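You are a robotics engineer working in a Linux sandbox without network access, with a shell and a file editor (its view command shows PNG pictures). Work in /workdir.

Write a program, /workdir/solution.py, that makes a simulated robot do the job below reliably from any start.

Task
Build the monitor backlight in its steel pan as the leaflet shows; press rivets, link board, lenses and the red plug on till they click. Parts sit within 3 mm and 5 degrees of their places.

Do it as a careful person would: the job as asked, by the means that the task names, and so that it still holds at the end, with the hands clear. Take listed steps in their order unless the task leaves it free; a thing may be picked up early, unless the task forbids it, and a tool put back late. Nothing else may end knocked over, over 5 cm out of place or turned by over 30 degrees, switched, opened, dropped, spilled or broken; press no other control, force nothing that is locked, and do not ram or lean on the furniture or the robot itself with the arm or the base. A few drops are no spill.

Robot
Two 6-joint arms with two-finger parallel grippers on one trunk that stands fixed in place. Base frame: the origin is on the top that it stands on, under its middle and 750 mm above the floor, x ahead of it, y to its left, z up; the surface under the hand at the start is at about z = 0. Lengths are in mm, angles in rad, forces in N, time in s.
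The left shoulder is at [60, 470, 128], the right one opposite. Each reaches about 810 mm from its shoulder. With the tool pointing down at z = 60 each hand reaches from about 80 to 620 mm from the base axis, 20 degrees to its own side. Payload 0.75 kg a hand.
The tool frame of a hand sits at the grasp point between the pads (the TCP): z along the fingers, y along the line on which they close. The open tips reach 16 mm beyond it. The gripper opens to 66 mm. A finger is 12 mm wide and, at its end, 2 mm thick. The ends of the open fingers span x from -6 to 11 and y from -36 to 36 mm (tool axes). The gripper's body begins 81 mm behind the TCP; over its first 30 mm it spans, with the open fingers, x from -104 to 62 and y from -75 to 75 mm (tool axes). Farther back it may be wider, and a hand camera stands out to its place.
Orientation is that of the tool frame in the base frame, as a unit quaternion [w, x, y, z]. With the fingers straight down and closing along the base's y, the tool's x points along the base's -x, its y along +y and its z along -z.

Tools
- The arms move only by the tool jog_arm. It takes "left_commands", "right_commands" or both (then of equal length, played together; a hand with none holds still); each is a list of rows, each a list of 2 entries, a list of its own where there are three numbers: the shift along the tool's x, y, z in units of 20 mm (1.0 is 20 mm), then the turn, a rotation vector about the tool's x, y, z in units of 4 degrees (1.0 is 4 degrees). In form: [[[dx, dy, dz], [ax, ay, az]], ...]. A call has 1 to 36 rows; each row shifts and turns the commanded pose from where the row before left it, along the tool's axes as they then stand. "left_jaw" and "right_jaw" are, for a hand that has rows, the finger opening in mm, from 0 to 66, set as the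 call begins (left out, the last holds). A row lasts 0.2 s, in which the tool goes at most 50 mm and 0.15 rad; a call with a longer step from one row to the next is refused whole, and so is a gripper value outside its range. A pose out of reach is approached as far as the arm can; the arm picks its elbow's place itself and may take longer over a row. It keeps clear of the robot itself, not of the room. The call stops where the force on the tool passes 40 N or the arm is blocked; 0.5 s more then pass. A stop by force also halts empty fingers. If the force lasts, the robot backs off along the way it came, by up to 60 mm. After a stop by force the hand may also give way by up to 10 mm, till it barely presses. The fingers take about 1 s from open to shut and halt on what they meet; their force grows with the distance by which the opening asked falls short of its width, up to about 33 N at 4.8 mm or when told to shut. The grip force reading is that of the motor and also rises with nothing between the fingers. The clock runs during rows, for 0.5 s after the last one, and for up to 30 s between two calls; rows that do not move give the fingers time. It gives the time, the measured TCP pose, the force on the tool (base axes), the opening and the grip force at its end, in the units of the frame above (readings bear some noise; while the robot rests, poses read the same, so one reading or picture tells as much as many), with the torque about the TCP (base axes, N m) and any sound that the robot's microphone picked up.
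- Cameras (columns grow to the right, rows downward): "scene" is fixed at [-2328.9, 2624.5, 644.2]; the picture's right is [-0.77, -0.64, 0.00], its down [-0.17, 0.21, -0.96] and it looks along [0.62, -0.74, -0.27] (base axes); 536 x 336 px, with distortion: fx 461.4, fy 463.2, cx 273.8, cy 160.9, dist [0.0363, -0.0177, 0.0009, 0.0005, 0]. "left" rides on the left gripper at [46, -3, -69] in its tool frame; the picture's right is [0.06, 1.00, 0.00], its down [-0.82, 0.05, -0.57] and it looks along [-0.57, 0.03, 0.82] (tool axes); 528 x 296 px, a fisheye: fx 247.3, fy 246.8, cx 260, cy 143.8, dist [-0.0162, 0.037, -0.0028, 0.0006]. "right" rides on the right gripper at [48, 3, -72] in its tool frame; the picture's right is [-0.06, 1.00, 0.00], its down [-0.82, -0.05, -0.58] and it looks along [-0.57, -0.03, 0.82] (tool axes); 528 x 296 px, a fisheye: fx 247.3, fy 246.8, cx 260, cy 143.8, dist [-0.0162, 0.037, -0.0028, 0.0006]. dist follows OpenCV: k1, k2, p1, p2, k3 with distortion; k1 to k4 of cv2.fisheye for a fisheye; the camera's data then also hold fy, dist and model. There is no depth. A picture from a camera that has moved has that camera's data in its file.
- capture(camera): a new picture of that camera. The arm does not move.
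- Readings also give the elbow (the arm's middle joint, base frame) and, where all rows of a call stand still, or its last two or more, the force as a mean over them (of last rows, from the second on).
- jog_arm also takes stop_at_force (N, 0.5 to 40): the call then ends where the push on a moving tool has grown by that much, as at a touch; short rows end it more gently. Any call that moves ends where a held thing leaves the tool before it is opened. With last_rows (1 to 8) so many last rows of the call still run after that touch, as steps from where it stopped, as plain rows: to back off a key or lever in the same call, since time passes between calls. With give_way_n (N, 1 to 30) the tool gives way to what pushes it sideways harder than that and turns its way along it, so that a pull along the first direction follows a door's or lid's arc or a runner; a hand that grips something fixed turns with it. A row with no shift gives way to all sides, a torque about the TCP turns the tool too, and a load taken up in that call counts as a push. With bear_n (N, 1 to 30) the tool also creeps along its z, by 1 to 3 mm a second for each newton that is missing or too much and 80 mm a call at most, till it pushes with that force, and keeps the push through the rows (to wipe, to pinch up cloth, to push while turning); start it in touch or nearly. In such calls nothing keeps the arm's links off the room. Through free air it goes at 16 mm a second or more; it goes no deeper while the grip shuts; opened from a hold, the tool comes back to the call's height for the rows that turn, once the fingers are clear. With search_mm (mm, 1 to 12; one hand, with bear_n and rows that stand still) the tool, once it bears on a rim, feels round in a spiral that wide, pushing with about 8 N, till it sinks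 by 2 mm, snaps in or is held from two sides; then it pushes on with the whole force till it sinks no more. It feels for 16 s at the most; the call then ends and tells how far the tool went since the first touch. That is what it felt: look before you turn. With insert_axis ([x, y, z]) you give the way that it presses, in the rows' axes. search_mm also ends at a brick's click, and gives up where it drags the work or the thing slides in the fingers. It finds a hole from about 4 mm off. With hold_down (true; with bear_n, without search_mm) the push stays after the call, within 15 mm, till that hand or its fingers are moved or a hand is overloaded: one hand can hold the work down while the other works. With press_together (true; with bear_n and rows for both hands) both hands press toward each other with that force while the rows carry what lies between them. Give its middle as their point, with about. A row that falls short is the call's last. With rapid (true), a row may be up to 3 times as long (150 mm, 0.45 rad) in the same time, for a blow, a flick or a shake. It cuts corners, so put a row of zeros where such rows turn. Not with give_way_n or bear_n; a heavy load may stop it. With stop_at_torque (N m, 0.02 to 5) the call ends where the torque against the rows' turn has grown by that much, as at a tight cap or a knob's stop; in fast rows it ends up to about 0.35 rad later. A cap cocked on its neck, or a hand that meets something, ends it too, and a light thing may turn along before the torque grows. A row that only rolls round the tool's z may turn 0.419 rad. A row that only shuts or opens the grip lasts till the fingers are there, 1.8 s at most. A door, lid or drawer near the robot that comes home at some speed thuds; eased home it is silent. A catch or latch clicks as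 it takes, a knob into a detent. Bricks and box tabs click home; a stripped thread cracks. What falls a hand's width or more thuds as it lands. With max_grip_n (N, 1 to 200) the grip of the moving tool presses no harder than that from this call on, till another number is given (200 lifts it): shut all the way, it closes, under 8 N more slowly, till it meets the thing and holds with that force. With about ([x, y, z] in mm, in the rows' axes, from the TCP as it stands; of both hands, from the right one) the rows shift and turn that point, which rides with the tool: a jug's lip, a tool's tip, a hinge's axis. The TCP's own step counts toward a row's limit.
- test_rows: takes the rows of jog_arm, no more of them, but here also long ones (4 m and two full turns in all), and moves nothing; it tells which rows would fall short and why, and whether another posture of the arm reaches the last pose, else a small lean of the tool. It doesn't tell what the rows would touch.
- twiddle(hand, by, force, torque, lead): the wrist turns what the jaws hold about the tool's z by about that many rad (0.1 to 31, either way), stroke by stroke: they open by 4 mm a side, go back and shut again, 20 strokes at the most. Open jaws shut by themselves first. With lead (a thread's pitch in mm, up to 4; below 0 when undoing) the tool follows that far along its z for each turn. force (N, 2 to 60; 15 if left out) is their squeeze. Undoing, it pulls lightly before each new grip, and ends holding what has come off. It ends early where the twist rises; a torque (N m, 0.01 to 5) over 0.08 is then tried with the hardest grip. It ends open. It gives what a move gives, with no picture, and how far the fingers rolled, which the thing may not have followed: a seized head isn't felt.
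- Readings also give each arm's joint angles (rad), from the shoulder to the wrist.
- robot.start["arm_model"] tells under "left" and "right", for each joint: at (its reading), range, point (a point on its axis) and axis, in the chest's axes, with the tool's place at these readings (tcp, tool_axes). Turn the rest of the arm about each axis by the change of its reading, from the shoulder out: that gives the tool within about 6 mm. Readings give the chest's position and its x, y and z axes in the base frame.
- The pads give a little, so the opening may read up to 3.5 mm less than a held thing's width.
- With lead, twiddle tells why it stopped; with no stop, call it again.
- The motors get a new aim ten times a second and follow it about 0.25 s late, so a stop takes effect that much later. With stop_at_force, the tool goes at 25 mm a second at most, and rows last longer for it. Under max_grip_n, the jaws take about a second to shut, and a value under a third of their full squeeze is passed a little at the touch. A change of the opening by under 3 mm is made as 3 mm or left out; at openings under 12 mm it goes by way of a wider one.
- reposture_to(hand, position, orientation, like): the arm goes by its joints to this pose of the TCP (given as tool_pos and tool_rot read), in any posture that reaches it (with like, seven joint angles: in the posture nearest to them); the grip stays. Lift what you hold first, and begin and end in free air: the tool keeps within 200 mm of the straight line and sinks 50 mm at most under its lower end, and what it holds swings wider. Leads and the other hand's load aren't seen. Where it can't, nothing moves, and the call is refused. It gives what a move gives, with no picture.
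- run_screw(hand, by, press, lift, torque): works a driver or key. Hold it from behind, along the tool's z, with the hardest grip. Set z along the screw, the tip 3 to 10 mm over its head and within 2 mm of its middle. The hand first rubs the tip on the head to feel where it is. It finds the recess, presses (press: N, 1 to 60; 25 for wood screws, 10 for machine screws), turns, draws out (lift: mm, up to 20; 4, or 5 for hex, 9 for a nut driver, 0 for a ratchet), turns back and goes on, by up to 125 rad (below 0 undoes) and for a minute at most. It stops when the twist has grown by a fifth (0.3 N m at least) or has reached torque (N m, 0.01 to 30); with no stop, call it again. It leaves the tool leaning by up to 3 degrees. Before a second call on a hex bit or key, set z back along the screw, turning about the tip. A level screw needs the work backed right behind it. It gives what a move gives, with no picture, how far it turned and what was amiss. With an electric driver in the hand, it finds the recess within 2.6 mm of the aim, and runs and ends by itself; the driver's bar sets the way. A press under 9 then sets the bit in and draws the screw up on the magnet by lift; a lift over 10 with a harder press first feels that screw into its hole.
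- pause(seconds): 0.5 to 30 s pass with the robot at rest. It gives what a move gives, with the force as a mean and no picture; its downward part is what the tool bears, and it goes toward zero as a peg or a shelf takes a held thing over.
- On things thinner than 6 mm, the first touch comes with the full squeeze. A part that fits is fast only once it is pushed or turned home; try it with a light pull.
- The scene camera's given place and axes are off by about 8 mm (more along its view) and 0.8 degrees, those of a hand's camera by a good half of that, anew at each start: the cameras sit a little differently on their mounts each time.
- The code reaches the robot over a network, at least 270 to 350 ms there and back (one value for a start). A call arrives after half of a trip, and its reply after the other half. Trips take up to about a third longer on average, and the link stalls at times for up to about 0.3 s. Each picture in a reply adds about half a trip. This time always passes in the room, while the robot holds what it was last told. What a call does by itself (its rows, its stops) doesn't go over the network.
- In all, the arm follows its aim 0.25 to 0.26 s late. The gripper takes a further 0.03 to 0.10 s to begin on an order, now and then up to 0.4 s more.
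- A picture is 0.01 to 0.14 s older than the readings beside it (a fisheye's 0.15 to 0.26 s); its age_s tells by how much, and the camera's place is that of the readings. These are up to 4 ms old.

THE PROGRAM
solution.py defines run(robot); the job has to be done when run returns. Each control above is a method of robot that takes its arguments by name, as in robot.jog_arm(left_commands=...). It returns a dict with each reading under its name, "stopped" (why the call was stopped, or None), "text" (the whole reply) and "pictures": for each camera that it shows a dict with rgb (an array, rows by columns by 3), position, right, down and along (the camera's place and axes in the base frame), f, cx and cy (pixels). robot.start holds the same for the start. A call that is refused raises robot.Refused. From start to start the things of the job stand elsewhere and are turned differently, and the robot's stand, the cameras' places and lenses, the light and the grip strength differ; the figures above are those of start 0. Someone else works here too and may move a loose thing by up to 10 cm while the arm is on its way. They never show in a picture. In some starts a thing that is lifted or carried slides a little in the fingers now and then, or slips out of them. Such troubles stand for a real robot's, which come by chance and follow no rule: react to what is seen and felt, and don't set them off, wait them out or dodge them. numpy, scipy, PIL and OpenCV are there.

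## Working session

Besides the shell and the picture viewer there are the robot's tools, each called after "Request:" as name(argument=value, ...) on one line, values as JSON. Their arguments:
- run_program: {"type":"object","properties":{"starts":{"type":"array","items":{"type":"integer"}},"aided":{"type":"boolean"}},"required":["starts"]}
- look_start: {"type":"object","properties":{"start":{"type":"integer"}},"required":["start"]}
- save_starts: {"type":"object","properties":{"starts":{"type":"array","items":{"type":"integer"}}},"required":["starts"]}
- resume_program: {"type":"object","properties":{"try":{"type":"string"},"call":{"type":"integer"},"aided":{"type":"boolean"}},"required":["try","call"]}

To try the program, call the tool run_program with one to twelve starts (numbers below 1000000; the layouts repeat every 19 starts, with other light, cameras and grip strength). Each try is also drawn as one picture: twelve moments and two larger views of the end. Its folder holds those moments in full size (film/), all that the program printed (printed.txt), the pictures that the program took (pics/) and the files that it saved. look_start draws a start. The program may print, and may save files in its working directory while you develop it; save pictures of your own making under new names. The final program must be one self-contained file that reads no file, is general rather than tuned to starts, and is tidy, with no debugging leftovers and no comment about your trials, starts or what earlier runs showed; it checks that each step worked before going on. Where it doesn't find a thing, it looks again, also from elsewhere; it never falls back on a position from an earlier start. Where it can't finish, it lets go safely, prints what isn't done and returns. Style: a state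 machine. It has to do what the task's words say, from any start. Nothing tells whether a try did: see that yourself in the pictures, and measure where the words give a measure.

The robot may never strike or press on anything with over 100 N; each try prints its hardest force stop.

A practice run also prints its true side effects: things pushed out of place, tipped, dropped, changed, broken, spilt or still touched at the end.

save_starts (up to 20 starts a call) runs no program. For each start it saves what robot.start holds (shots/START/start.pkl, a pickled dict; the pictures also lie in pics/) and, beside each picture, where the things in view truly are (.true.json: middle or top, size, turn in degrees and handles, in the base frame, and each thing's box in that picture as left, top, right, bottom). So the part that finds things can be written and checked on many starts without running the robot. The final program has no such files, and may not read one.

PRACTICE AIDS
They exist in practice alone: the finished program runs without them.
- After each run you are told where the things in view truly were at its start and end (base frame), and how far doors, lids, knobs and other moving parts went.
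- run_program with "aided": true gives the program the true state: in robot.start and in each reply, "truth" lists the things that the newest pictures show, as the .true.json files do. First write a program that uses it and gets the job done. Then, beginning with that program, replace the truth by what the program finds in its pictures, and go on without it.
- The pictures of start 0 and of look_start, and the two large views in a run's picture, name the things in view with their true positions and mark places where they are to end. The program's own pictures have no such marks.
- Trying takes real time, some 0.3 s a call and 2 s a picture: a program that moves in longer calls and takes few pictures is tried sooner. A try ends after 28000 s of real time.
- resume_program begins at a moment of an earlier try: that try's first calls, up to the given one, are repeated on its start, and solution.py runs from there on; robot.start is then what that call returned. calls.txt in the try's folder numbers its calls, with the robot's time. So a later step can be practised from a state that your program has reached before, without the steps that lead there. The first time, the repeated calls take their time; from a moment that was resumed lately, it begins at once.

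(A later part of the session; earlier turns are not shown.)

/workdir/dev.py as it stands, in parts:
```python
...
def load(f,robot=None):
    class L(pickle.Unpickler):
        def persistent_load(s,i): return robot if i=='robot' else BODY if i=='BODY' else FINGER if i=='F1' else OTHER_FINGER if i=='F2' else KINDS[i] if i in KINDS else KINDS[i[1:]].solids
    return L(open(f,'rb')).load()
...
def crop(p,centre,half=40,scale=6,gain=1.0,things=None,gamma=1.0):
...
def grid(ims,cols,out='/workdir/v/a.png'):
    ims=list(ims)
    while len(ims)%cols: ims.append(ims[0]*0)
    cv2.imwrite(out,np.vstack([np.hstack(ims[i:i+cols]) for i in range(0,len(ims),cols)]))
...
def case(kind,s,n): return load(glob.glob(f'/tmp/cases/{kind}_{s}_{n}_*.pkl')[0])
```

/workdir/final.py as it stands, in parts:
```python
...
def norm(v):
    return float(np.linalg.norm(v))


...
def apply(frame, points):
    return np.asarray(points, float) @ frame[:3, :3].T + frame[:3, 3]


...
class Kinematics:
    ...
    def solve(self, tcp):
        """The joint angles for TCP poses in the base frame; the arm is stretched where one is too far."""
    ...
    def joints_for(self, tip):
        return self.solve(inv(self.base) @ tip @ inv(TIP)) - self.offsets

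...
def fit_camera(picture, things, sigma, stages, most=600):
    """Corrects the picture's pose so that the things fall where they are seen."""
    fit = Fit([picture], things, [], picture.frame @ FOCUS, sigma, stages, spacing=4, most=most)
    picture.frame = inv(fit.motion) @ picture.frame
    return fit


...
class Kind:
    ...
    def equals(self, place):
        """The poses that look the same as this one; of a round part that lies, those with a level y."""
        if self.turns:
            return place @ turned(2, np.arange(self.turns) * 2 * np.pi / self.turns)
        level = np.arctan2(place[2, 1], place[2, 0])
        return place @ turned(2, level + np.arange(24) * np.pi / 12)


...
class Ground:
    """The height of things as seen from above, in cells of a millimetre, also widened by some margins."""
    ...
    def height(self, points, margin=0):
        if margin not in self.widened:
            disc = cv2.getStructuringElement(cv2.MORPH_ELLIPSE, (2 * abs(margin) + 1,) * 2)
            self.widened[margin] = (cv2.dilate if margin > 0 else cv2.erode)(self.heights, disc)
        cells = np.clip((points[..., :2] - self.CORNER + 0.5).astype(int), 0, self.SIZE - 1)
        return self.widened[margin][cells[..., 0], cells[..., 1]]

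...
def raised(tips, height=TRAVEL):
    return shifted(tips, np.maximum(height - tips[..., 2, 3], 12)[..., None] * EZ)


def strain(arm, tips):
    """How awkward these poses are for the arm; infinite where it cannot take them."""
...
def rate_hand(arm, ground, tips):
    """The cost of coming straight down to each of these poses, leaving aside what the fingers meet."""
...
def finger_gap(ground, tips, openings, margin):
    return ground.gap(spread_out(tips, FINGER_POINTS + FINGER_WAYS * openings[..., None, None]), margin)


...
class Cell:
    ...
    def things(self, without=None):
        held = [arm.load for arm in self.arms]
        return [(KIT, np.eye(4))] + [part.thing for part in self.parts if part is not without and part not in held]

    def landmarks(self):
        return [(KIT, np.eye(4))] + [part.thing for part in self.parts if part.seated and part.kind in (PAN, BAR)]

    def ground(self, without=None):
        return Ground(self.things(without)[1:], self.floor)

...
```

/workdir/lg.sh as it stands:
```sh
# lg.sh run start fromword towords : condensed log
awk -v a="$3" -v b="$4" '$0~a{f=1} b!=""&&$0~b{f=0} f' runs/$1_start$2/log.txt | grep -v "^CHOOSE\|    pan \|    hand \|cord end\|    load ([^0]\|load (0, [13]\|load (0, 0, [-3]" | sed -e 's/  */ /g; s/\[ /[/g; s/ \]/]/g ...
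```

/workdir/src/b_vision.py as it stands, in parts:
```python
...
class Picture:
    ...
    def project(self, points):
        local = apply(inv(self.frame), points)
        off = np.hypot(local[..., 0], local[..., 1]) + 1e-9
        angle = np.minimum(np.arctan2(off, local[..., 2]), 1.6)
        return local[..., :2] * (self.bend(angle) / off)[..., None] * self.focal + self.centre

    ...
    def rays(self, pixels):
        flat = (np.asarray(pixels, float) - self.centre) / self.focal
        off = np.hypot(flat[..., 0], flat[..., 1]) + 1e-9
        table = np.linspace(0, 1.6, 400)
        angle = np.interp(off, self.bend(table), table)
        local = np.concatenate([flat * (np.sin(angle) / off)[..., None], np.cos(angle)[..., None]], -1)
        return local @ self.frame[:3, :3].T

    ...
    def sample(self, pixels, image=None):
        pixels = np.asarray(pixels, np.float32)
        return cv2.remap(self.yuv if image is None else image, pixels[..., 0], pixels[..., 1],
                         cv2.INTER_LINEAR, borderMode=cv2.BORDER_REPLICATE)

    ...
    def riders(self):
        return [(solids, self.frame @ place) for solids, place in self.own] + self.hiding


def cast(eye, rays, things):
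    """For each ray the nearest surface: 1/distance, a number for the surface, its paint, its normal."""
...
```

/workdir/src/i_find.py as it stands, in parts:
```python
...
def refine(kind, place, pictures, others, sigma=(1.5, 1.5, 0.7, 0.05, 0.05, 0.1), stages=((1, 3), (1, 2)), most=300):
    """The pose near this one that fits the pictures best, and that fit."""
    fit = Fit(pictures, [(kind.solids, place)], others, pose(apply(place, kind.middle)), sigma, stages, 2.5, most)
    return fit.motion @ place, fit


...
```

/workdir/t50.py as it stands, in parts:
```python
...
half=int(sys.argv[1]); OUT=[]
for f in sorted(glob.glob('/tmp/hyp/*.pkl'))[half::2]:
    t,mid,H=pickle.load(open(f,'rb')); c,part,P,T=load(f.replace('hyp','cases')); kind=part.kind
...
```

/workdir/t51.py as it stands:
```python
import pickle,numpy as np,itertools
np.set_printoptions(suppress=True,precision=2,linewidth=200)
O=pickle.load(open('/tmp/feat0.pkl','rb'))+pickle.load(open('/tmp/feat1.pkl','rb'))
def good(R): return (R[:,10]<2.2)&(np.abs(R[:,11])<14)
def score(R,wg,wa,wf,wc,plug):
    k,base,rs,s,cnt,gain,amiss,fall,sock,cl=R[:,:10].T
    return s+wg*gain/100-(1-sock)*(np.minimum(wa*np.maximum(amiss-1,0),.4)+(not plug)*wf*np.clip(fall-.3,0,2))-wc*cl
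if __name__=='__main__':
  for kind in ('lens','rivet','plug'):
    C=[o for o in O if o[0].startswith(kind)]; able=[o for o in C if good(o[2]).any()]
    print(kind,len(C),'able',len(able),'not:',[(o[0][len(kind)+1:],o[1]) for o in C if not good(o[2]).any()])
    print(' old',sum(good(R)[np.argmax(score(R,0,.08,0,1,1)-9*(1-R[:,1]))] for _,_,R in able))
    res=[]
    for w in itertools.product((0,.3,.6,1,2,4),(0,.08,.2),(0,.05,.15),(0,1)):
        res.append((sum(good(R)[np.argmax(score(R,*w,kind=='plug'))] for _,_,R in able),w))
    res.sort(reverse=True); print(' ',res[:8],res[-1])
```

View /workdir/v/a.png

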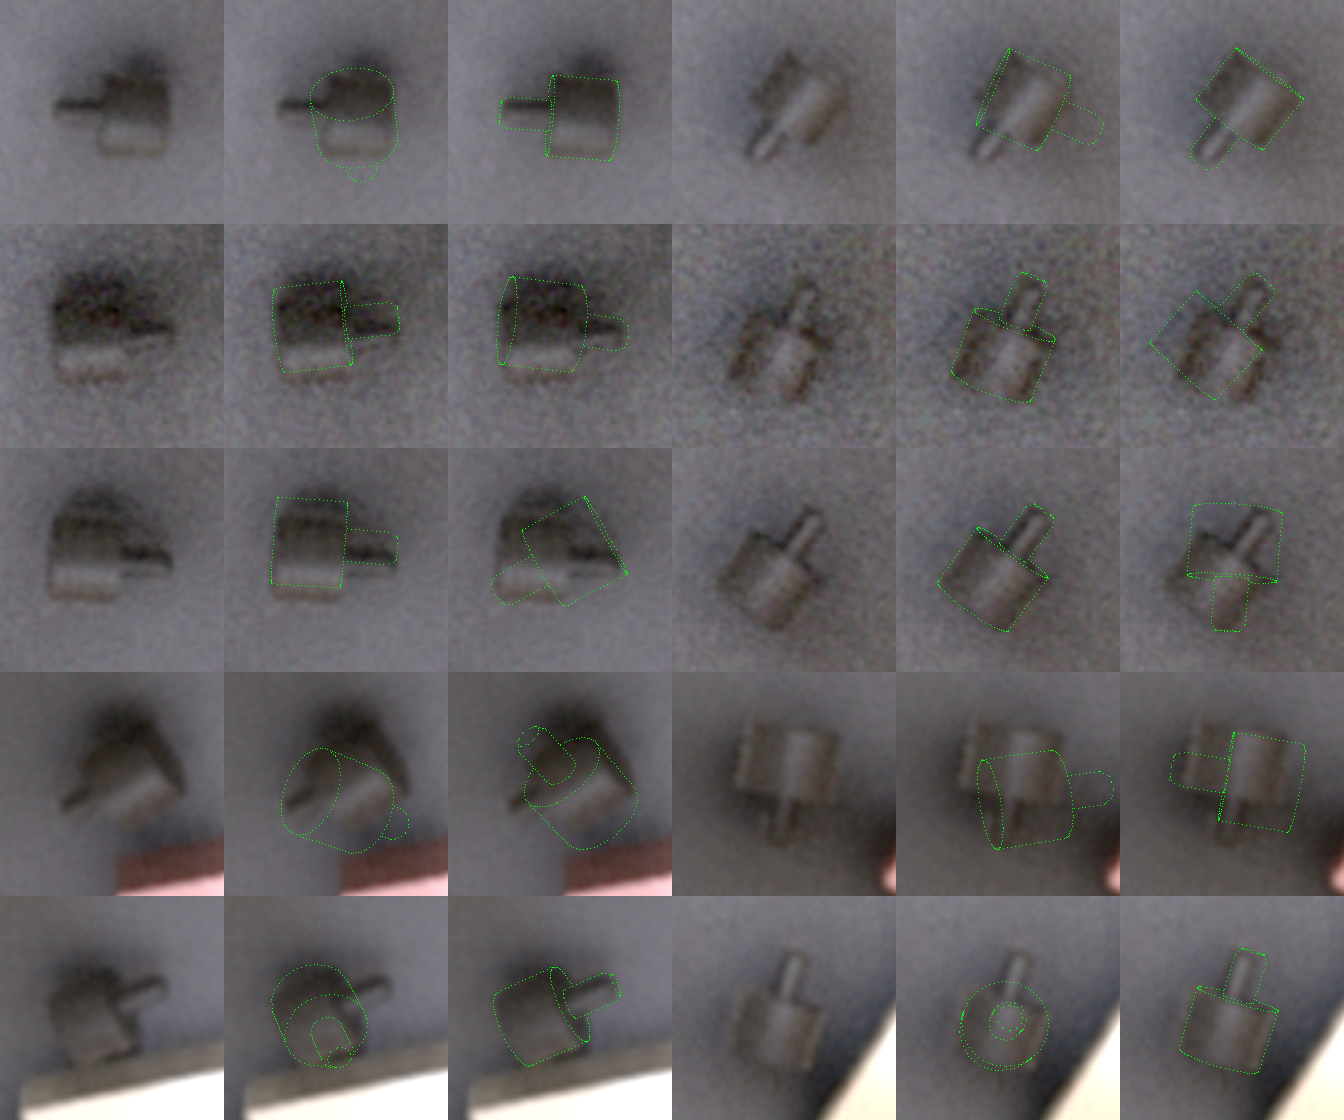

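```bash
cd /workdir; cat > t54.py <<'E'
from dev import *
from t51 import O,score,good
ims=[]
for a in sys.argv[1:]:
    n,tl,R=[o for o in O if o[0].startswith(a)][0]; t,mid,H=pickle.load(open(f'/tmp/hyp/{n}.pkl','rb')); c,part,P,T=load(f'/tmp/cases/{n}.pkl')
    s=score(R,1.5,.12,.1,0,n[0]=='p'); b=s.argmax()
    print(n,t['centre'],apply(H[b][4],part.kind.middle))
    for p in P[:2]:
        f0=p.frame.copy(); q=copy.copy(p); fit=fit_camera(q,c.landmarks(),(3,3,3,.02,.02,.02),((3,4),(2,3),(1,3),(1,2)))
        print('  ',f0[:3,3],fit.support,fit.count,fit.twist[:3],fit.twist[3:]*1000,fit.spread[:3])
        im=crop(p,apply(p.frame,(0,0,100)),(264,148),1.3,1.2,c.things(),.8); ims.append(im)
grid(ims,2)
E
python3 t54.py rivet_68_127 rivet_62_133; W=300 bash lg.sh 029 62 "^INSPECT rivet" "^INSPECT link" | head -20
```

```text
rivet_68_127_1 [ -59. -280.   13.] [ -59.58 -279.9     9.66]
   [ -23.19 -350.14  118.98] 0.7516666666666667 600 [ 0.9   1.34 -0.98] [  6.05 -10.3  -10.96] [0.15 0.13 0.14]
   [ -69.3  -295.33  142.85] 0.885 600 [ 0.01 -0.02  0.01] [-0.08 -0.13 -0.24] [0.1  0.09 0.09]
rivet_62_133_0 [  -1. -165.   13.] [  -0.82 -165.01    9.43]
   [  40.18 -227.55  118.48] 0.8766666666666667 600 [-0.02  0.03  0.1 ] [ 0.38 -0.11 -0.35] [0.1  0.06 0.13]
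   [ -10.92 -174.27  142.11] 0.9516666666666667 600 [-0.01 -0.02  0.03] [-0.67  0.33 -0.17] [0.1  0.06 0.09]

INSPECT rivet n=108 | seen rivet [12.35 -157.34 12.93] 0.6 0.69 [0.18 0.98 -0.07] | belief [12.3 -157.3 12.9] tilt 94 truth [-0.3 0.3 0.1] 91
GRASP rivet n=114 | plan right False 5.75 [4, 0] 24.6 [-0.87 -165.5 12.78] | pre 0.66 92 [0.07 0.05 -0.04] | at [-1.09 0.35 -0.41] | grip 10.5 11.6
LAY rivet n=123 | laid [-0.17 -0.15 0.12]
INSPECT rivet n=133 | seen rivet [-1.02 -164.97 13.2] 0.7 0.63 [0.87 0.5 -0.02] | belief [-1. -165. 13.2] tilt 91 truth [0. -0. -0.2] 91
GRASP rivet n=137 | plan right True 1.62 [41, -50] 24.6 [33.07 -87.28 18.07] | pre 0.79 75 [0.05 -0.29 -0.09] | at [0.81 -0.67 1.15] | grip 10.5 11.6
ALIGN rivet n=146 | watch 4.24 57.98 0.0 210 [0.13 -0.86 -0.5] -0.41 | load (0, 0, 0) 0.44 131 [1.72 -0.37 -1.31] [0.14 2.38 0.01] [0.09 0.13 0.14] | bearer 0.89 700 [-0.05 0.12 0.12] off [-0.92 0.64 0.12] | belief [34.3 -86.9 33.3] tilt 5 truth [-0.3 -1.1 -1.3] 1
FIT rivet n=155 | tap [0. 0.] [-0.66 -0.04 7.87] | push 16 [-0.28 -0.75 4.53] | [call 160] {'heard': 'snap'} | push 23 [0.26 -0.31 1.27] True
CHECK rivet n=163 | belief [33.1 -87.2 19.2] tilt 0 truth [-0.1 -1.8 -0.2] 0
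INSPECT rivet n=163 | seen rivet [-51.72 -212.12 12.94] 0.67 0.63 [0.77 0.64 -0.03] | belief [-51.7 -212.1 12.9] tilt 92 truth [-0.3 0.1 0.1] 91
GRASP rivet n=167 | plan right True 2.88 [-52, 40] 24.6 [-34.26 -87.59 18.11] | pre 0.1 73 [0.53 0.21 -0.03]
INSPECT rivet n=172 | seen rivet [-52.83 -212.61 12.63] 0.0 0.44 [0.74 0.67 0.02] | belief [-51.7 -212.1 12.9] tilt 92 truth [-104.3 -11.9 0.1] 91
SURVEY n=176 | seen rivet [-155.23 -224.17 12.78] 0.72 0.7 [0.73 0.68 0.] | seen rivet [-82.35 -264.29 13.03] 0.56 0.29 [0.85 -0.53 -0.03] | seen rivet [74.24 100.72 18.47] 0.53 0.17 [0.17 -0.02 -0.99] | seen rivet [-16.41 -250.04 15.86] 0.0 -0.38 [0.14 0.04 0.99] | seen rivet [-17.28 -196.76 16.95]
INSPECT rivet n=194 | seen rivet [-155.32 -224.14 13.16] 0.65 0.62 [0.69 0.72 0.03] | belief [-155.3 -224.1 13.2] tilt 88 truth [-0.7 0.1 -0.2] 91
GRASP rivet n=200 | plan right True 1.58 [-48, 40] 24.6 [-34.26 -87.59 18.11] | pre 0.85 73 [-0.48 -0.21 -0.13] | at [0.34 -0.55 1.67] | grip 10.5 11.6
ALIGN rivet n=209 | watch 5.34 47.68 0.0 210 [0.71 -0.16 -0.68] 0.57 | load (0, 0, 0) 0.86 87 [-1.09 0.19 -1.57] [-0.64 -7.78 -0.22] [0.1 0.06 0.19] | bearer 0.95 395 [0.34 0.07 0.01] off [0.12 0.29 0.01] | belief [-32.9 -87.1 30.1] tilt 7 truth [-1.1 -0.9 0.9] 3
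FIT rivet n=218 | tap [0. 0.] [-1.37 0.41 5.85] | push 16 [-1.45 0.39 5.75] | tap [0. 0.] [0.37 -0.42 2.43] | push 16 [0.82 0.1 0.37] | push 23 [0.72 0.2 0.17] | push 13 [0.63 0.25 0.29] | [call 229] {'heard': 'snap'} | push 32 [0.5 0.22 -0.15] True
CHECK rivet n=232 | belief [-34.3 -87.6 19.2] tilt 0 truth [-0.7 -0.4 -0.2] 0
```

View /workdir/v/a.png

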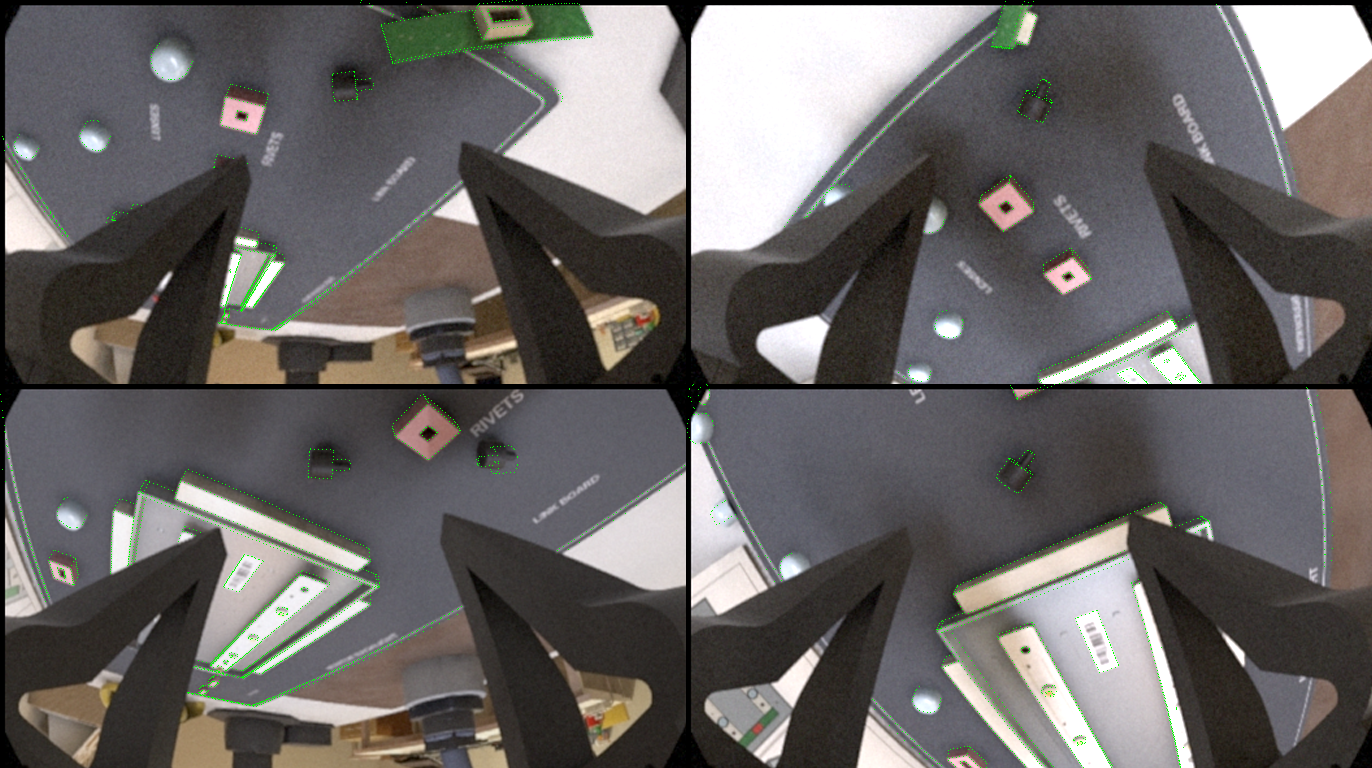

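```bash
cd /workdir; W=200 bash lg.sh 029 64 "^INSPECT rivet" "^ZZZ" | head -14; echo; W=230 bash lg.sh 029 60 "^INSPECT rivet" "^ZZZ" | head -32
```

```text
INSPECT rivet n=106 | seen rivet [-88.4 -327.81 5.95] 0.8 0.81 [-0.96 0.28 -0.02] | belief [-88.4 -327.8 5.9] tilt 91 truth [0.4 -0.2 0.1] 91
GRASP rivet n=112
INSPECT rivet n=112 | seen rivet [148.27 -144.43 13.03] 0.68 0.74 [-0.45 0.89 -0.04] | belief [148.3 -144.4 13.] tilt 92 truth [-0.3 0.4 -0.] 91
GRASP rivet n=116 | plan left True 2.98 [42, -50] 24.6 [34.14 -88.46 18.02] | pre 0.88 69 [0.27 0.07 -0.09] | at [0.82 -0.63 2.62] | at [-0.02 -0.17 1.19] | grip 10.4 11.6
ALIGN rivet n=130 | watch 4.79 40.52 0.0 210 [-0.37 0.78 -0.5] -0.21 | load (0, 0, 0) 0.67 121 [0.02 -0.35 -1.46] [-0.46 -0.94 0.64] [0.07 0.07 0.1] | bearer 0.88 795 [0.32 -0.04 0.06] off [0.65 -0.44
FIT rivet n=139 | tap [0. 0.] [0.91 -0.49 4.5] | [call 143] {'heard': 'snap'} | push 16 [0.63 -0.48 1.96] True
CHECK rivet n=146 | belief [34.5 -88.5 19.1] tilt 0 truth [-0.5 0.5 -0.1] 0
INSPECT rivet n=146 | seen rivet [-88.29 -327.85 6.15] 0.8 0.88 [-0.96 0.28 -0.03] | belief [-88.3 -327.9 6.1] tilt 92 truth [0.3 -0.1 -0.1] 91
GRASP rivet n=152
INSPECT rivet n=152 | seen rivet [-88.5 -327.87 5.65] 0.87 0.82 [-0.95 0.3 -0.02] | belief [-88.5 -327.9 5.7] tilt 91 truth [0.5 -0.1 0.3] 91
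GRASP rivet n=156
INSPECT rivet n=156 | seen rivet [-88.35 -327.9 6.04] 0.9 0.83 [-0.96 0.28 -0.04] | belief [-88.3 -327.9 6.] tilt 92 truth [0.3 -0.1 -0.] 91
GRASP rivet n=160


INSPECT rivet n=133 | seen rivet [-41.6 -378.36 5.53] 0.95 0.82 [0.08 1. -0.02] | belief [-41.6 -378.4 5.5] tilt 91 truth [-0.4 0.4 0.5] 91
GRASP rivet n=139 | plan right True 2.18 [41, -50] 24.6 [34.52 -88.22 17.98] | pre 0.7 71 [0.56 0.28 -0.1] | at [-0.92 0.07 0.28] | grip 10.4 11.6
ALIGN rivet n=148 | watch inf -55.96 1.3 150 [-0.5 -0.71 -0.5] 0.54 | load (0, 0, 0) 0.63 81 [0.31 -0.06 0.13] [-0.05 -2.27 0.16] [0.15 0.07 0.35] | bearer 0.82 196 [0.23 -0.16 0.03] off [0.68 -0.35 0.03] | belief [35.5 -89.1 31.3
FIT rivet n=153 | tap [0. 0.] [0.1 -0.32 2.48] | push 16 [0.43 -1.01 1.06] | [call 158] {'heard': 'snap'} | push 23 [0.08 -0.87 -0.15] True
CHECK rivet n=161 | belief [34.9 -88.3 19.] tilt 0 truth [-0.9 0.3 -0.] 0
INSPECT rivet n=161 | seen rivet [137.17 84.95 11.24] 0.33 0.07 [0.81 -0.59 0.01] | seen rivet [111.77 75.19 13.] 0.3 0.25 [-0.9 -0.43 0.08] | belief [130.8 84.3 12.8] tilt 89 truth [2.2 -6.3 0.2] 91
SURVEY n=167 | seen rivet [186.32 -206.82 5.97] 0.58 -0.28 [0.98 0.21 0.04] | seen rivet [-78.26 -100.06 17.35] 0.5 0.53 [0.78 -0.28 0.56] | seen rivet [56.84 123.2 14.36] 0.48 0.46 [-0.01 -0.97 0.24] | seen rivet [-17.26 -247.32 
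INSPECT rivet n=187 | seen rivet [-78.12 -101.01 18.53] 0.0 0.27 [0.83 -0.17 0.53] | belief [-78.3 -100.1 17.3] tilt 56 truth [112.3 12.1 1.7] 0
SURVEY n=193 | seen rivet [132.9 78.38 13.71] 0.52 0.34 [0.86 0.5 0.02] | seen rivet [184.59 -206.01 6.22] 0.45 -0.36 [-0.99 -0.14 -0.01] | seen rivet [60.06 122.3 19.95] 0.42 0.5 [-0.97 0.22 0.07] | seen rivet [-16.62 -249.46 16.
INSPECT rivet n=231 | seen rivet [75.23 103.27 16.58] 0.45 0.39 [-0.15 -0.73 0.67] | seen rivet [59.4 123.22 19.9] 0.45 0.38 [-1. 0.05 0.08] | belief [60.1 122.3 19.9] tilt 86 truth [72.9 -44.3 -6.9] 91
SURVEY n=235 | seen rivet [59.4 119.21 20.26] 0.4 0.29 [-1. -0.01 0.09] | seen rivet [137.46 85.66 11.24] 0.4 0.13 [-0.61 -0.79 -0.04] | seen rivet [-22.65 -242.05 16.99] 0.0 -0.89 [-0. 0.1 0.99] | seen rivet [-16.71 -199.2 16.68]
SURVEY n=275 | seen rivet [139.52 81.58 12.23] 0.58 0.53 [-0.88 -0.46 0.13] | seen rivet [-57.14 -122.51 12.41] 0.5 0.53 [0.03 0.89 0.46] | seen rivet [60.11 121.83 17.73] 0.37 0.42 [-0.99 -0.03 0.15] | seen rivet [-19.38 -253.97 
INSPECT rivet n=315 | seen rivet [138.76 81.91 13.08] 0.34 0.17 [-0.89 -0.45 0.11] | belief [139.5 81.6 12.2] tilt 83 truth [-6.5 -3.6 0.8] 91
SURVEY n=319 | seen rivet [61.19 -123.68 15.35] 0.49 0.43 [-0.73 0.13 0.67] | seen rivet [76.93 -98.11 15.57] 0.37 0.48 [-0.97 -0.17 0.14] | seen rivet [120.14 48.91 21.04] 0.36 0.2 [-0.58 0.82 0.] | seen rivet [-16.98 -247.88 16.
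INSPECT rivet n=359 | seen rivet [78.1 -97.16 12.57] 0.42 0.46 [-0.97 -0.13 0.19] | belief [78.1 -97.2 12.6] tilt 79 truth [-44.1 9.2 6.4] 0
GRASP rivet n=365
INSPECT rivet n=365 | seen rivet [76.63 -98.4 14.82] 0.56 0.4 [-1. -0.02 0.03] | seen rivet [86.04 -74.17 16.96] 0.42 0.27 [0.46 -0.89 0.07] | belief [76.6 -98.4 14.8] tilt 88 truth [-42.6 10.4 4.2] 0
GRASP rivet n=369
INSPECT rivet n=369 | seen rivet [77.24 -98.27 14.56] 0.46 0.55 [-1. -0.01 0.08] | belief [77.2 -98.3 14.6] tilt 86 truth [-43.2 10.3 4.4] 0
GRASP rivet n=373
INSPECT rivet n=373 | seen rivet [77.77 -98.03 13.44] 0.4 0.51 [-1. -0.01 0.09] | belief [77.8 -98. 13.4] tilt 85 truth [-43.8 10. 5.6] 0
GRASP rivet n=377
INSPECT rivet n=377 | seen rivet [78.6 -97.87 13.31] 0.43 0.48 [-0.99 -0.05 0.12] | belief [78.6 -97.9 13.3] tilt 83 truth [-44.6 9.9 5.7] 0
GRASP rivet n=381
INSPECT rivet n=381 | seen rivet [76.72 -97.19 12.98] 0.57 0.48 [-1. 0. 0.03] | seen rivet [86.15 -77.52 18.86] 0.35 0.24 [0.27 -0.96 -0.03] | belief [76.7 -97.2 13.] tilt 88 truth [-42.7 9.2 6.] 0
GRASP rivet n=385
INSPECT rivet n=385 | seen rivet [77.16 -97.76 13.55] 0.44 0.51 [-1. -0.01 0.06] | belief [77.2 -97.8 13.5] tilt 87 truth [-43.2 9.8 5.5] 0
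GRASP rivet n=389
INSPECT rivet n=389 | seen rivet [77.63 -97.84 13.34] 0.4 0.55 [-1. -0.01 0.09] | belief [77.6 -97.8 13.3] tilt 85 truth [-43.6 9.8 5.7] 0
GRASP rivet n=393
INSPECT rivet n=393 | seen rivet [78.21 -97.86 13.3] 0.4 0.48 [-0.99 -0.03 0.1] | belief [78.2 -97.9 13.3] tilt 84 truth [-44.2 9.9 5.7] 0
```

```bash
cd /workdir; cat > t55.py <<'E'
from dev import *
ims=[]
for a in sys.argv[1:]:
    c,part,P,T=case(*a.split(':')); t=min(T,key=lambda t:norm(t['centre']-part.middle))
    for p in P[:2]: ims.append(crop(p,t['centre'] if norm(t['centre']-part.middle)<20 else part.middle,55,3,1.5,None,.7))
grid(ims,4)
E
python3 t55.py rivet:60:161 rivet:60:315 rivet:60:359 rivet:60:231 rivet:64:106 rivet:73:583
cat > t56.py <<'E'
from dev import *
job,st=load('runs/029_start64/ck112_GRASP.pkl',None); c=job.cell; part=job.part; g=c.ground(part)
print(part.place,c.arms[1].base[:3,3])
for arm in c.arms:
    tips=RIVET.equals(part.place)[:,None]@RIVET.grasps; lean=np.arctan2(tips[...,2,0],-tips[...,2,2]); able=(lean<STEEPEST)&(lean>FLATTEST)&(np.abs(tips[...,2,1])<.3)
    some=tips[able]; q=arm.joints_for(some); print(arm.side,able.sum(),np.isfinite(strain(arm,some)).sum(),np.isfinite(rate_hand(arm,g,some)).sum())
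    if arm.side=='right':
        for t,l,qq in zip(some,lean[able],q):
            if abs(t[2,1])<.1: print(round(l/DEG),qq,strain(arm,t[None]),strain(arm,raised(t[None])),rate_hand(arm,g,t[None]),[float(finger_gap(Ground([part.thing],g) if s else g,t[None],np.array([11.6+s]),1)[0].round(1)) for s in (0,6,9,13)])
E
python3 t56.py
```

```text
[[  -0.28   -0.02   -0.96  -87.44]
 [  -0.96    0.01    0.28 -328.09]
 [   0.01    1.     -0.02    5.97]
 [   0.      0.      0.      1.  ]] [-325.32  -43.9    -1.29]
left 60 0 0
right 60 59 44
-51 [ 1.52  0.17  2.54 -1.03  1.04  2.69] [0.42] [0.35] [1.1] [-5.0, -5.0, -5.0, -5.0]
-41 [ 1.41  0.05  2.54 -0.93  0.91  2.49] [0.35] [0.28] [0.72] [-5.1, -5.1, -5.1, -5.1]
-31 [ 1.26 -0.03  2.53 -0.78  0.79  2.22] [0.27] [0.72] [0.93] [-5.8, -5.8, -5.8, -5.8]
-21 [ 1.12 -0.08  2.51 -0.54  0.71  1.89] [0.18] [inf] [inf] [-5.7, -5.7, -5.8, -5.8]
-11 [ 0.97 -0.09  2.47 -0.26  0.69  1.52] [0.1] [0.57] [0.59] [-5.5, -5.5, -5.6, -5.6]
-1 [ 0.83 -0.06  2.42 -0.    0.74  1.18] [0.06] [0.11] [0.11] [-5.3, -5.3, -5.3, -5.3]
9 [0.71 0.   2.36 0.2  0.84 0.92] [0.04] [0.04] [0.06] [-4.8, -5.3, -5.3, -5.3]
19 [0.6  0.08 2.29 0.33 0.97 0.74] [0.03] [0.04] [0.11] [-4.5, -5.6, -5.6, -5.6]
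29 [0.52 0.18 2.22 0.43 1.11 0.61] [0.04] [0.04] [0.21] [-5.7, -5.7, -5.7, -5.7]
39 [0.45 0.29 2.14 0.49 1.25 0.51] [0.04] [0.04] [0.36] [-2.8, -4.9, -4.9, -4.9]
-49 [ 0.41  0.38  2.08  0.54  1.39 -2.69] [0.32] [0.31] [0.83] [-3.8, -4.9, -4.9, -4.9]
-39 [ 0.46  0.27  2.15  0.49  1.25 -2.62] [0.3] [0.29] [0.62] [-2.8, -4.9, -4.9, -4.9]
-29 [ 0.53  0.16  2.23  0.43  1.11 -2.52] [0.28] [0.26] [0.45] [-5.7, -5.7, -5.7, -5.7]
-19 [ 0.62  0.07  2.3   0.34  0.97 -2.39] [0.24] [0.23] [0.32] [-4.5, -5.6, -5.6, -5.6]
-9 [ 0.73 -0.01  2.37  0.2   0.84 -2.2 ] [0.2] [0.19] [0.21] [-4.8, -5.3, -5.3, -5.3]
1 [ 0.86 -0.06  2.43 -0.    0.74 -1.93] [0.15] [0.29] [0.29] [-5.3, -5.3, -5.3, -5.3]
11 [ 1.   -0.09  2.48 -0.27  0.69 -1.59] [0.11] [0.65] [0.68] [-5.5, -5.5, -5.6, -5.6]
21 [ 1.15 -0.07  2.51 -0.54  0.71 -1.22] [0.1] [inf] [inf] [-5.7, -5.7, -5.8, -5.8]
31 [ 1.29 -0.02  2.54 -0.78  0.79 -0.9 ] [0.1] [0.54] [1.05] [-5.8, -5.8, -5.8, -5.8]
41 [ 1.43  0.07  2.54 -0.93  0.91 -0.63] [0.12] [0.11] [inf] [-5.1, -5.1, -5.1, -5.1]
```

View /workdir/v/a.png

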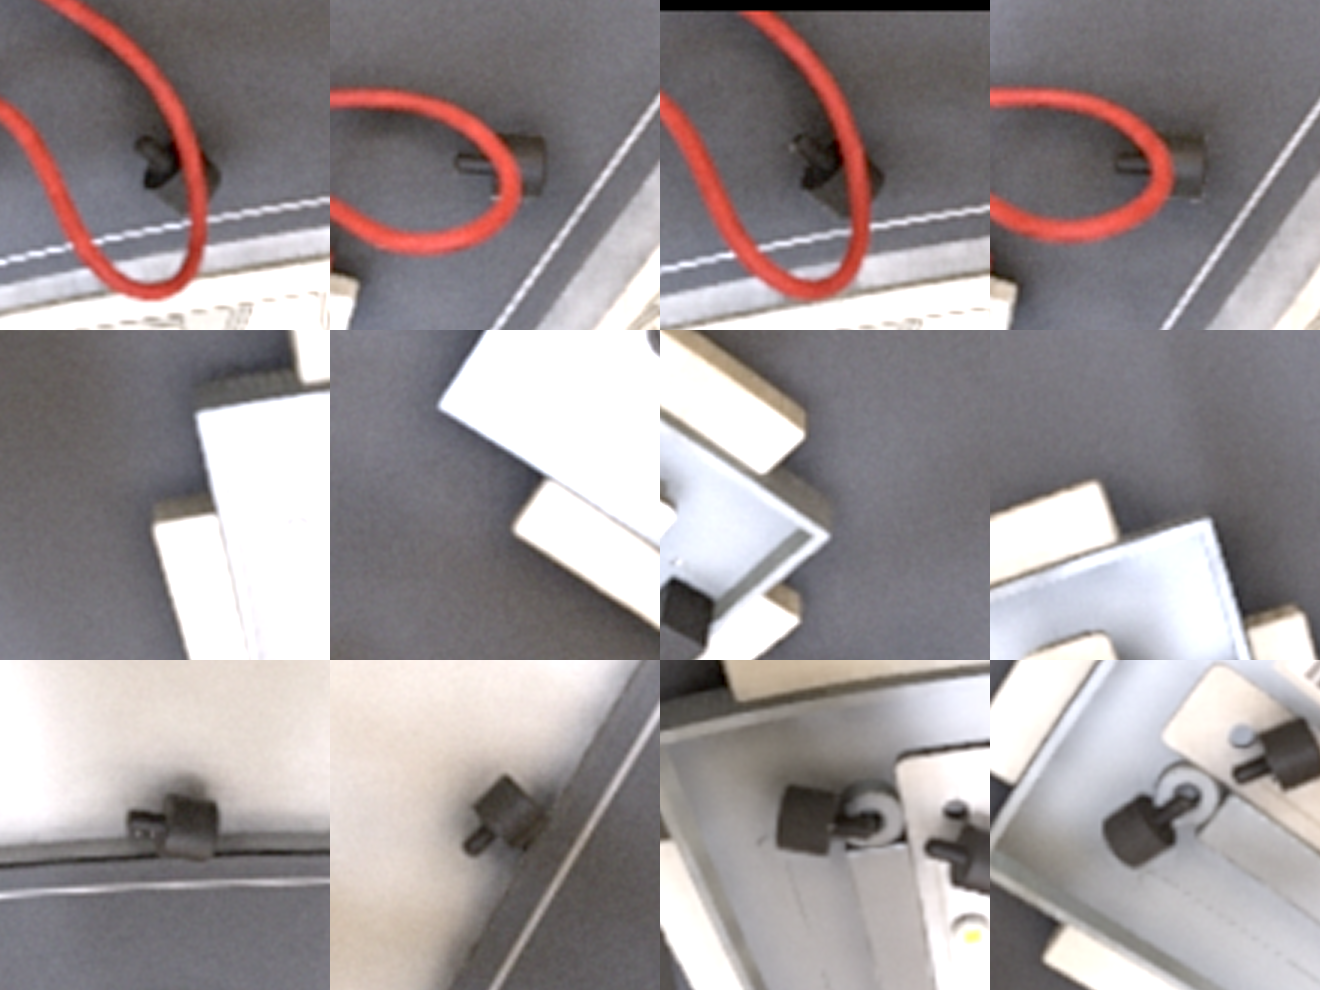

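```bash
cd /workdir
cat > t57.py <<'E'
# best known pose for each cached case
from dev import *
GT={}
for f in sorted(glob.glob('/tmp/hyp/*.pkl')):
    t,mid,H=pickle.load(open(f,'rb')); c,part,P,T=load(f.replace('hyp','cases')); kind=part.kind; things=c.things(part)
    pl,fi=refine(kind,part.place,P,things); cand=[(fi.support,pl)]+[(h[2],h[4]) for h in H]
    cand=[(s,p) for s,p in cand if norm(apply(p,kind.middle)-t['centre'])<1.5 and abs(np.arccos(np.clip(p[2,2],-1,1))/DEG-t['tilt'])<7]
    if cand: GT[f[9:-4]]=max(cand,key=merit_of)
pickle.dump(GT,open('/tmp/gt.pkl','wb')); print(len(GT),sum(s>.55 for s,_ in GT.values()))
E
OMP_NUM_THREADS=1 python3 t57.py
cat > t58.py <<'E'
from dev import *
GT=pickle.load(open('/tmp/gt.pkl','rb')); D={}
for n,(s,pl) in GT.items():
    if s<.6: continue
    c,part,P,T=load(f'/tmp/cases/{n}.pkl'); kind=part.kind; things=c.things(part); m=apply(pl,kind.middle)
    for p in P:
        o=np.stack(np.meshgrid(*[np.arange(-30,31)]*2),-1); px=p.project(m).round()+o; rays=p.rays(px).reshape(-1,3)
        near,lab,paint,nor=cast(p.frame[:3,3],rays,[(kind.solids,pl)]+things+p.riders()); mine=(lab//100000==1).reshape(61,61)&(paint==kind.solids[0].paint).reshape(61,61)
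        mine=cv2.erode(np.uint8(mine),np.ones((3,3))).ravel()>0; rgb=p.sample(px,p.rgb).reshape(-1,3); fa=-np.sum(nor*rays,1); r=rays+2*fa[:,None]*nor
        g=Ground(things).height(m[None])[0]
        D.setdefault(kind.name,[]).append((g,np.c_[rgb,nor,fa,r][mine]))
pickle.dump(D,open('/tmp/shade.pkl','wb'))
for k,L in D.items():
  for nm,sel in (('board',lambda g:6<g<8),('other',lambda g:not 6<g<8)):
    A=[a for g,a in L if sel(g)]
    if not A: continue
    A=np.vstack(A); y=A[:,:3].mean(1); print(k,nm,len(A),'rgb',np.median(A[:,:3],0)); 
    for lo in np.arange(-1,1,.25):
        print(f'  rz {lo:5.2f}',*[(lambda v:f'{np.median(v):4.0f}±{v.std():2.0f}' if len(v)>60 else '   .   ')(y[(A[:,9]>=lo)&(A[:,9]<lo+.25)&(A[:,6]>=f)&(A[:,6]<f+.2)]) for f in np.arange(0,1,.2)],' | by nz',(lambda v:f'{np.median(v):4.0f}±{v.std():2.0f}' if len(v)>60 else '.')(y[(A[:,5]>=lo)&(A[:,5]<lo+.2501)]))
E
OMP_NUM_THREADS=1 python3 t58.py
```

```text
196 189
lens board 60506 rgb [142.5  148.38 155.  ]
  rz -1.00   94±22   70±17   60±16   54±10    .     | by nz .
  rz -0.75    .      71±14   71±22   62±18    .     | by nz .
  rz -0.50    .       .     107±11  116±33    .     | by nz .
  rz -0.25    .       .     137±26  102±20   82±14  | by nz   63±17
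  rz  0.00    .       .     160±24  131±22   90±24  | by nz   70±22
  rz  0.25    .       .     175±23  148±26  145±25  | by nz   75±16
  rz  0.50    .       .       .     167±26  139±28  | by nz   97±21
  rz  0.75    .       .       .     177±19  166±30  | by nz  158±30
lens other 30380 rgb [129.25 134.5  140.25]
  rz -1.00  103±26   81±27   72±11    .       .     | by nz .
  rz -0.75    .     118±18  122±28   92±13    .     | by nz .
  rz -0.50    .     151±17  138±20  111±40    .     | by nz .
  rz -0.25    .     148±11  143±22  137±31   92±22  | by nz   73±12
  rz  0.00    .       .     137±21  138±24  122±27  | by nz   98±21
  rz  0.25    .       .     133±25  138±23  128±27  | by nz  114±29
  rz  0.50    .       .       .     135±21  136±29  | by nz  131±28
  rz  0.75    .       .       .     140±26  143±32  | by nz  141±28
plug board 50167 rgb [157.38  47.22  40.94]
  rz -1.00   56±13   43±13   36±12   49±13    .     | by nz .
  rz -0.75   76±15   55± 8   60±17   30±14    .     | by nz .
  rz -0.50   47± 7   68±16   67±23   64±11    .     | by nz   42±15
  rz -0.25    .      83±19   60± 6   73± 5   67± 9  | by nz   37±13
  rz  0.00    .      88±17   88±18   72±19    .     | by nz   39±13
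  rz  0.25    .       .      98±13   82±20  103±14  | by nz   64±12
  rz  0.50    .       .       .      86±12   85±11  | by nz   72±20
  rz  0.75    .       .       .      90±10   93±21  | by nz   90±20
plug other 6993 rgb [146.38  49.94  46.22]
  rz -1.00    .      45±10   41± 8    .       .     | by nz .
  rz -0.75    .       .       .       .       .     | by nz .
  rz -0.50    .       .       .       .       .     | by nz .
  rz -0.25    .       .       .       .       .     | by nz   40± 9
  rz  0.00    .       .       .       .       .     | by nz   45±10
  rz  0.25    .       .       .       .       .     | by nz .
  rz  0.50    .       .       .      94± 2    .     | by nz .
  rz  0.75    .       .       .      87±20   88±11  | by nz   88±15
rivet board 35822 rgb [29.66 26.41 25.16]
  rz -1.00   23±10   14± 6    8± 4    5± 5    .     | by nz .
  rz -0.75    .      15± 8   13± 7    6± 5    .     | by nz .
  rz -0.50    .      28± 8   24± 6   15± 6   12± 4  | by nz .
  rz -0.25    .       .      23± 7   20± 6   11± 4  | by nz    9± 6
  rz  0.00    .       .      29± 6   24± 6   19± 5  | by nz    9± 8
  rz  0.25    .       .      33± 6   27± 8   23± 8  | by nz   15± 6
  rz  0.50    .       .       .      34± 8   28± 9  | by nz   21± 6
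  rz  0.75    .       .       .      41± 7   39±12  | by nz   33±11
rivet other 36950 rgb [29.81 26.64 25.27]
  rz -1.00   34±15   27±10   17± 7    9± 6    .     | by nz .
  rz -0.75   28± 9   32±11   25±12   15± 6    .     | by nz .
  rz -0.50    .       .      26±10   23±11    .     | by nz .
  rz -0.25    .      32± 5   21± 5   21± 7   15± 5  | by nz   20±10
  rz  0.00    .       .      26± 6   26± 7   19± 7  | by nz   19±12
  rz  0.25    .       .       .      29± 5   21± 7  | by nz   21±11
  rz  0.50    .       .       .      31± 8   30± 8  | by nz   22± 8
  rz  0.75    .       .       .      30± 8   33±17  | by nz   31±15
```

```bash
cd /workdir; cat > t59.py <<'E'
from dev import *
D=pickle.load(open('/tmp/shade.pkl','rb'))
def feats(a):
    n=a[:,3:6]; f=a[:,6]; r=a[:,7:10]; up=np.maximum(n[:,2],0); rz=np.maximum(r[:,2],0)
    return dict(one=1+0*f,nx=n[:,0],ny=n[:,1],nz=n[:,2],up2=up**2,up3=up**3,up5=up**5,f=f,f8=f**8,g2=(1-f)**2,g4=(1-f)**4,rz=rz,rz3=rz**3,rz10=rz**10,rx=r[:,0]*rz,ry=r[:,1]*rz,ux=n[:,0]*up,uy=n[:,1]*up)
for k,L in D.items():
    base=np.mean(PAINTS[{'lens':'lens','rivet':'black','plug':'red'}[k]][:3]); L=[a for g,a in L if len(a)>80]; F=[feats(a) for a in L]; Y=[a[:,:3].mean(1)/base for a in L]
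    def err(S,sig=.25):
        X=[np.array([f[s] for s in S]).T for f in F]; m=np.linalg.lstsq(np.vstack(X),np.hstack(Y),rcond=None)[0]; E=[];C=[]
        for x,y in zip(X,Y):
            c=m+np.linalg.solve(x.T@x/len(x)*20/.1**2+np.eye(len(S))/sig**2,x.T@(y-x@m)/len(x)*20/.1**2); E.append(np.mean((y-x@c)**2)); C.append(c)
        return np.sqrt(np.mean(E)),m,np.std(C,0),np.sqrt(np.mean((np.vstack(X)@m-np.hstack(Y))**2))
    S=['one']; print(k,len(L),'now',err(['one','nx','ny','nz','f','f8'])[0].round(3))
    for _ in range(6):
        b=min((s for s in F[0] if s not in S),key=lambda s:err(S+[s])[0]); S.append(b); e=err(S); print('  ',b,e[0].round(3),e[3].round(3),end='')
    print(); e=err(['one','ux','uy','up2','g2','rz10']); print('    pick',e[0].round(3),e[1],e[2],e[3].round(3))
E
OMP_NUM_THREADS=1 python3 t59.py
```

```text
lens 126 now 0.086
   up2 0.105 0.165   ux 0.09 0.158   ny 0.08 0.15   rz10 0.078 0.15   rx 0.077 0.15   ry 0.075 0.15
    pick 0.079 [ 0.41 -0.24  0.12  0.61  0.22  0.  ] [0.1  0.12 0.08 0.13 0.04 0.05] 0.153
plug 64 now 0.095
   nz 0.098 0.18   ny 0.096 0.179   rx 0.095 0.169   f8 0.094 0.166   ry 0.094 0.166   rz3 0.093 0.165
    pick 0.096 [ 0.45 -0.16  0.12  0.49  0.08  0.12] [0.1  0.03 0.07 0.12 0.08 0.07] 0.179
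rivet 175 now 0.212
   up3 0.235 0.398   rz3 0.219 0.387   ny 0.208 0.372   nx 0.202 0.371   rx 0.198 0.368   g2 0.195 0.363
    pick 0.199 [ 0.34 -0.22  0.16  0.75  0.88  0.54] [0.21 0.16 0.16 0.27 0.21 0.21] 0.36
```

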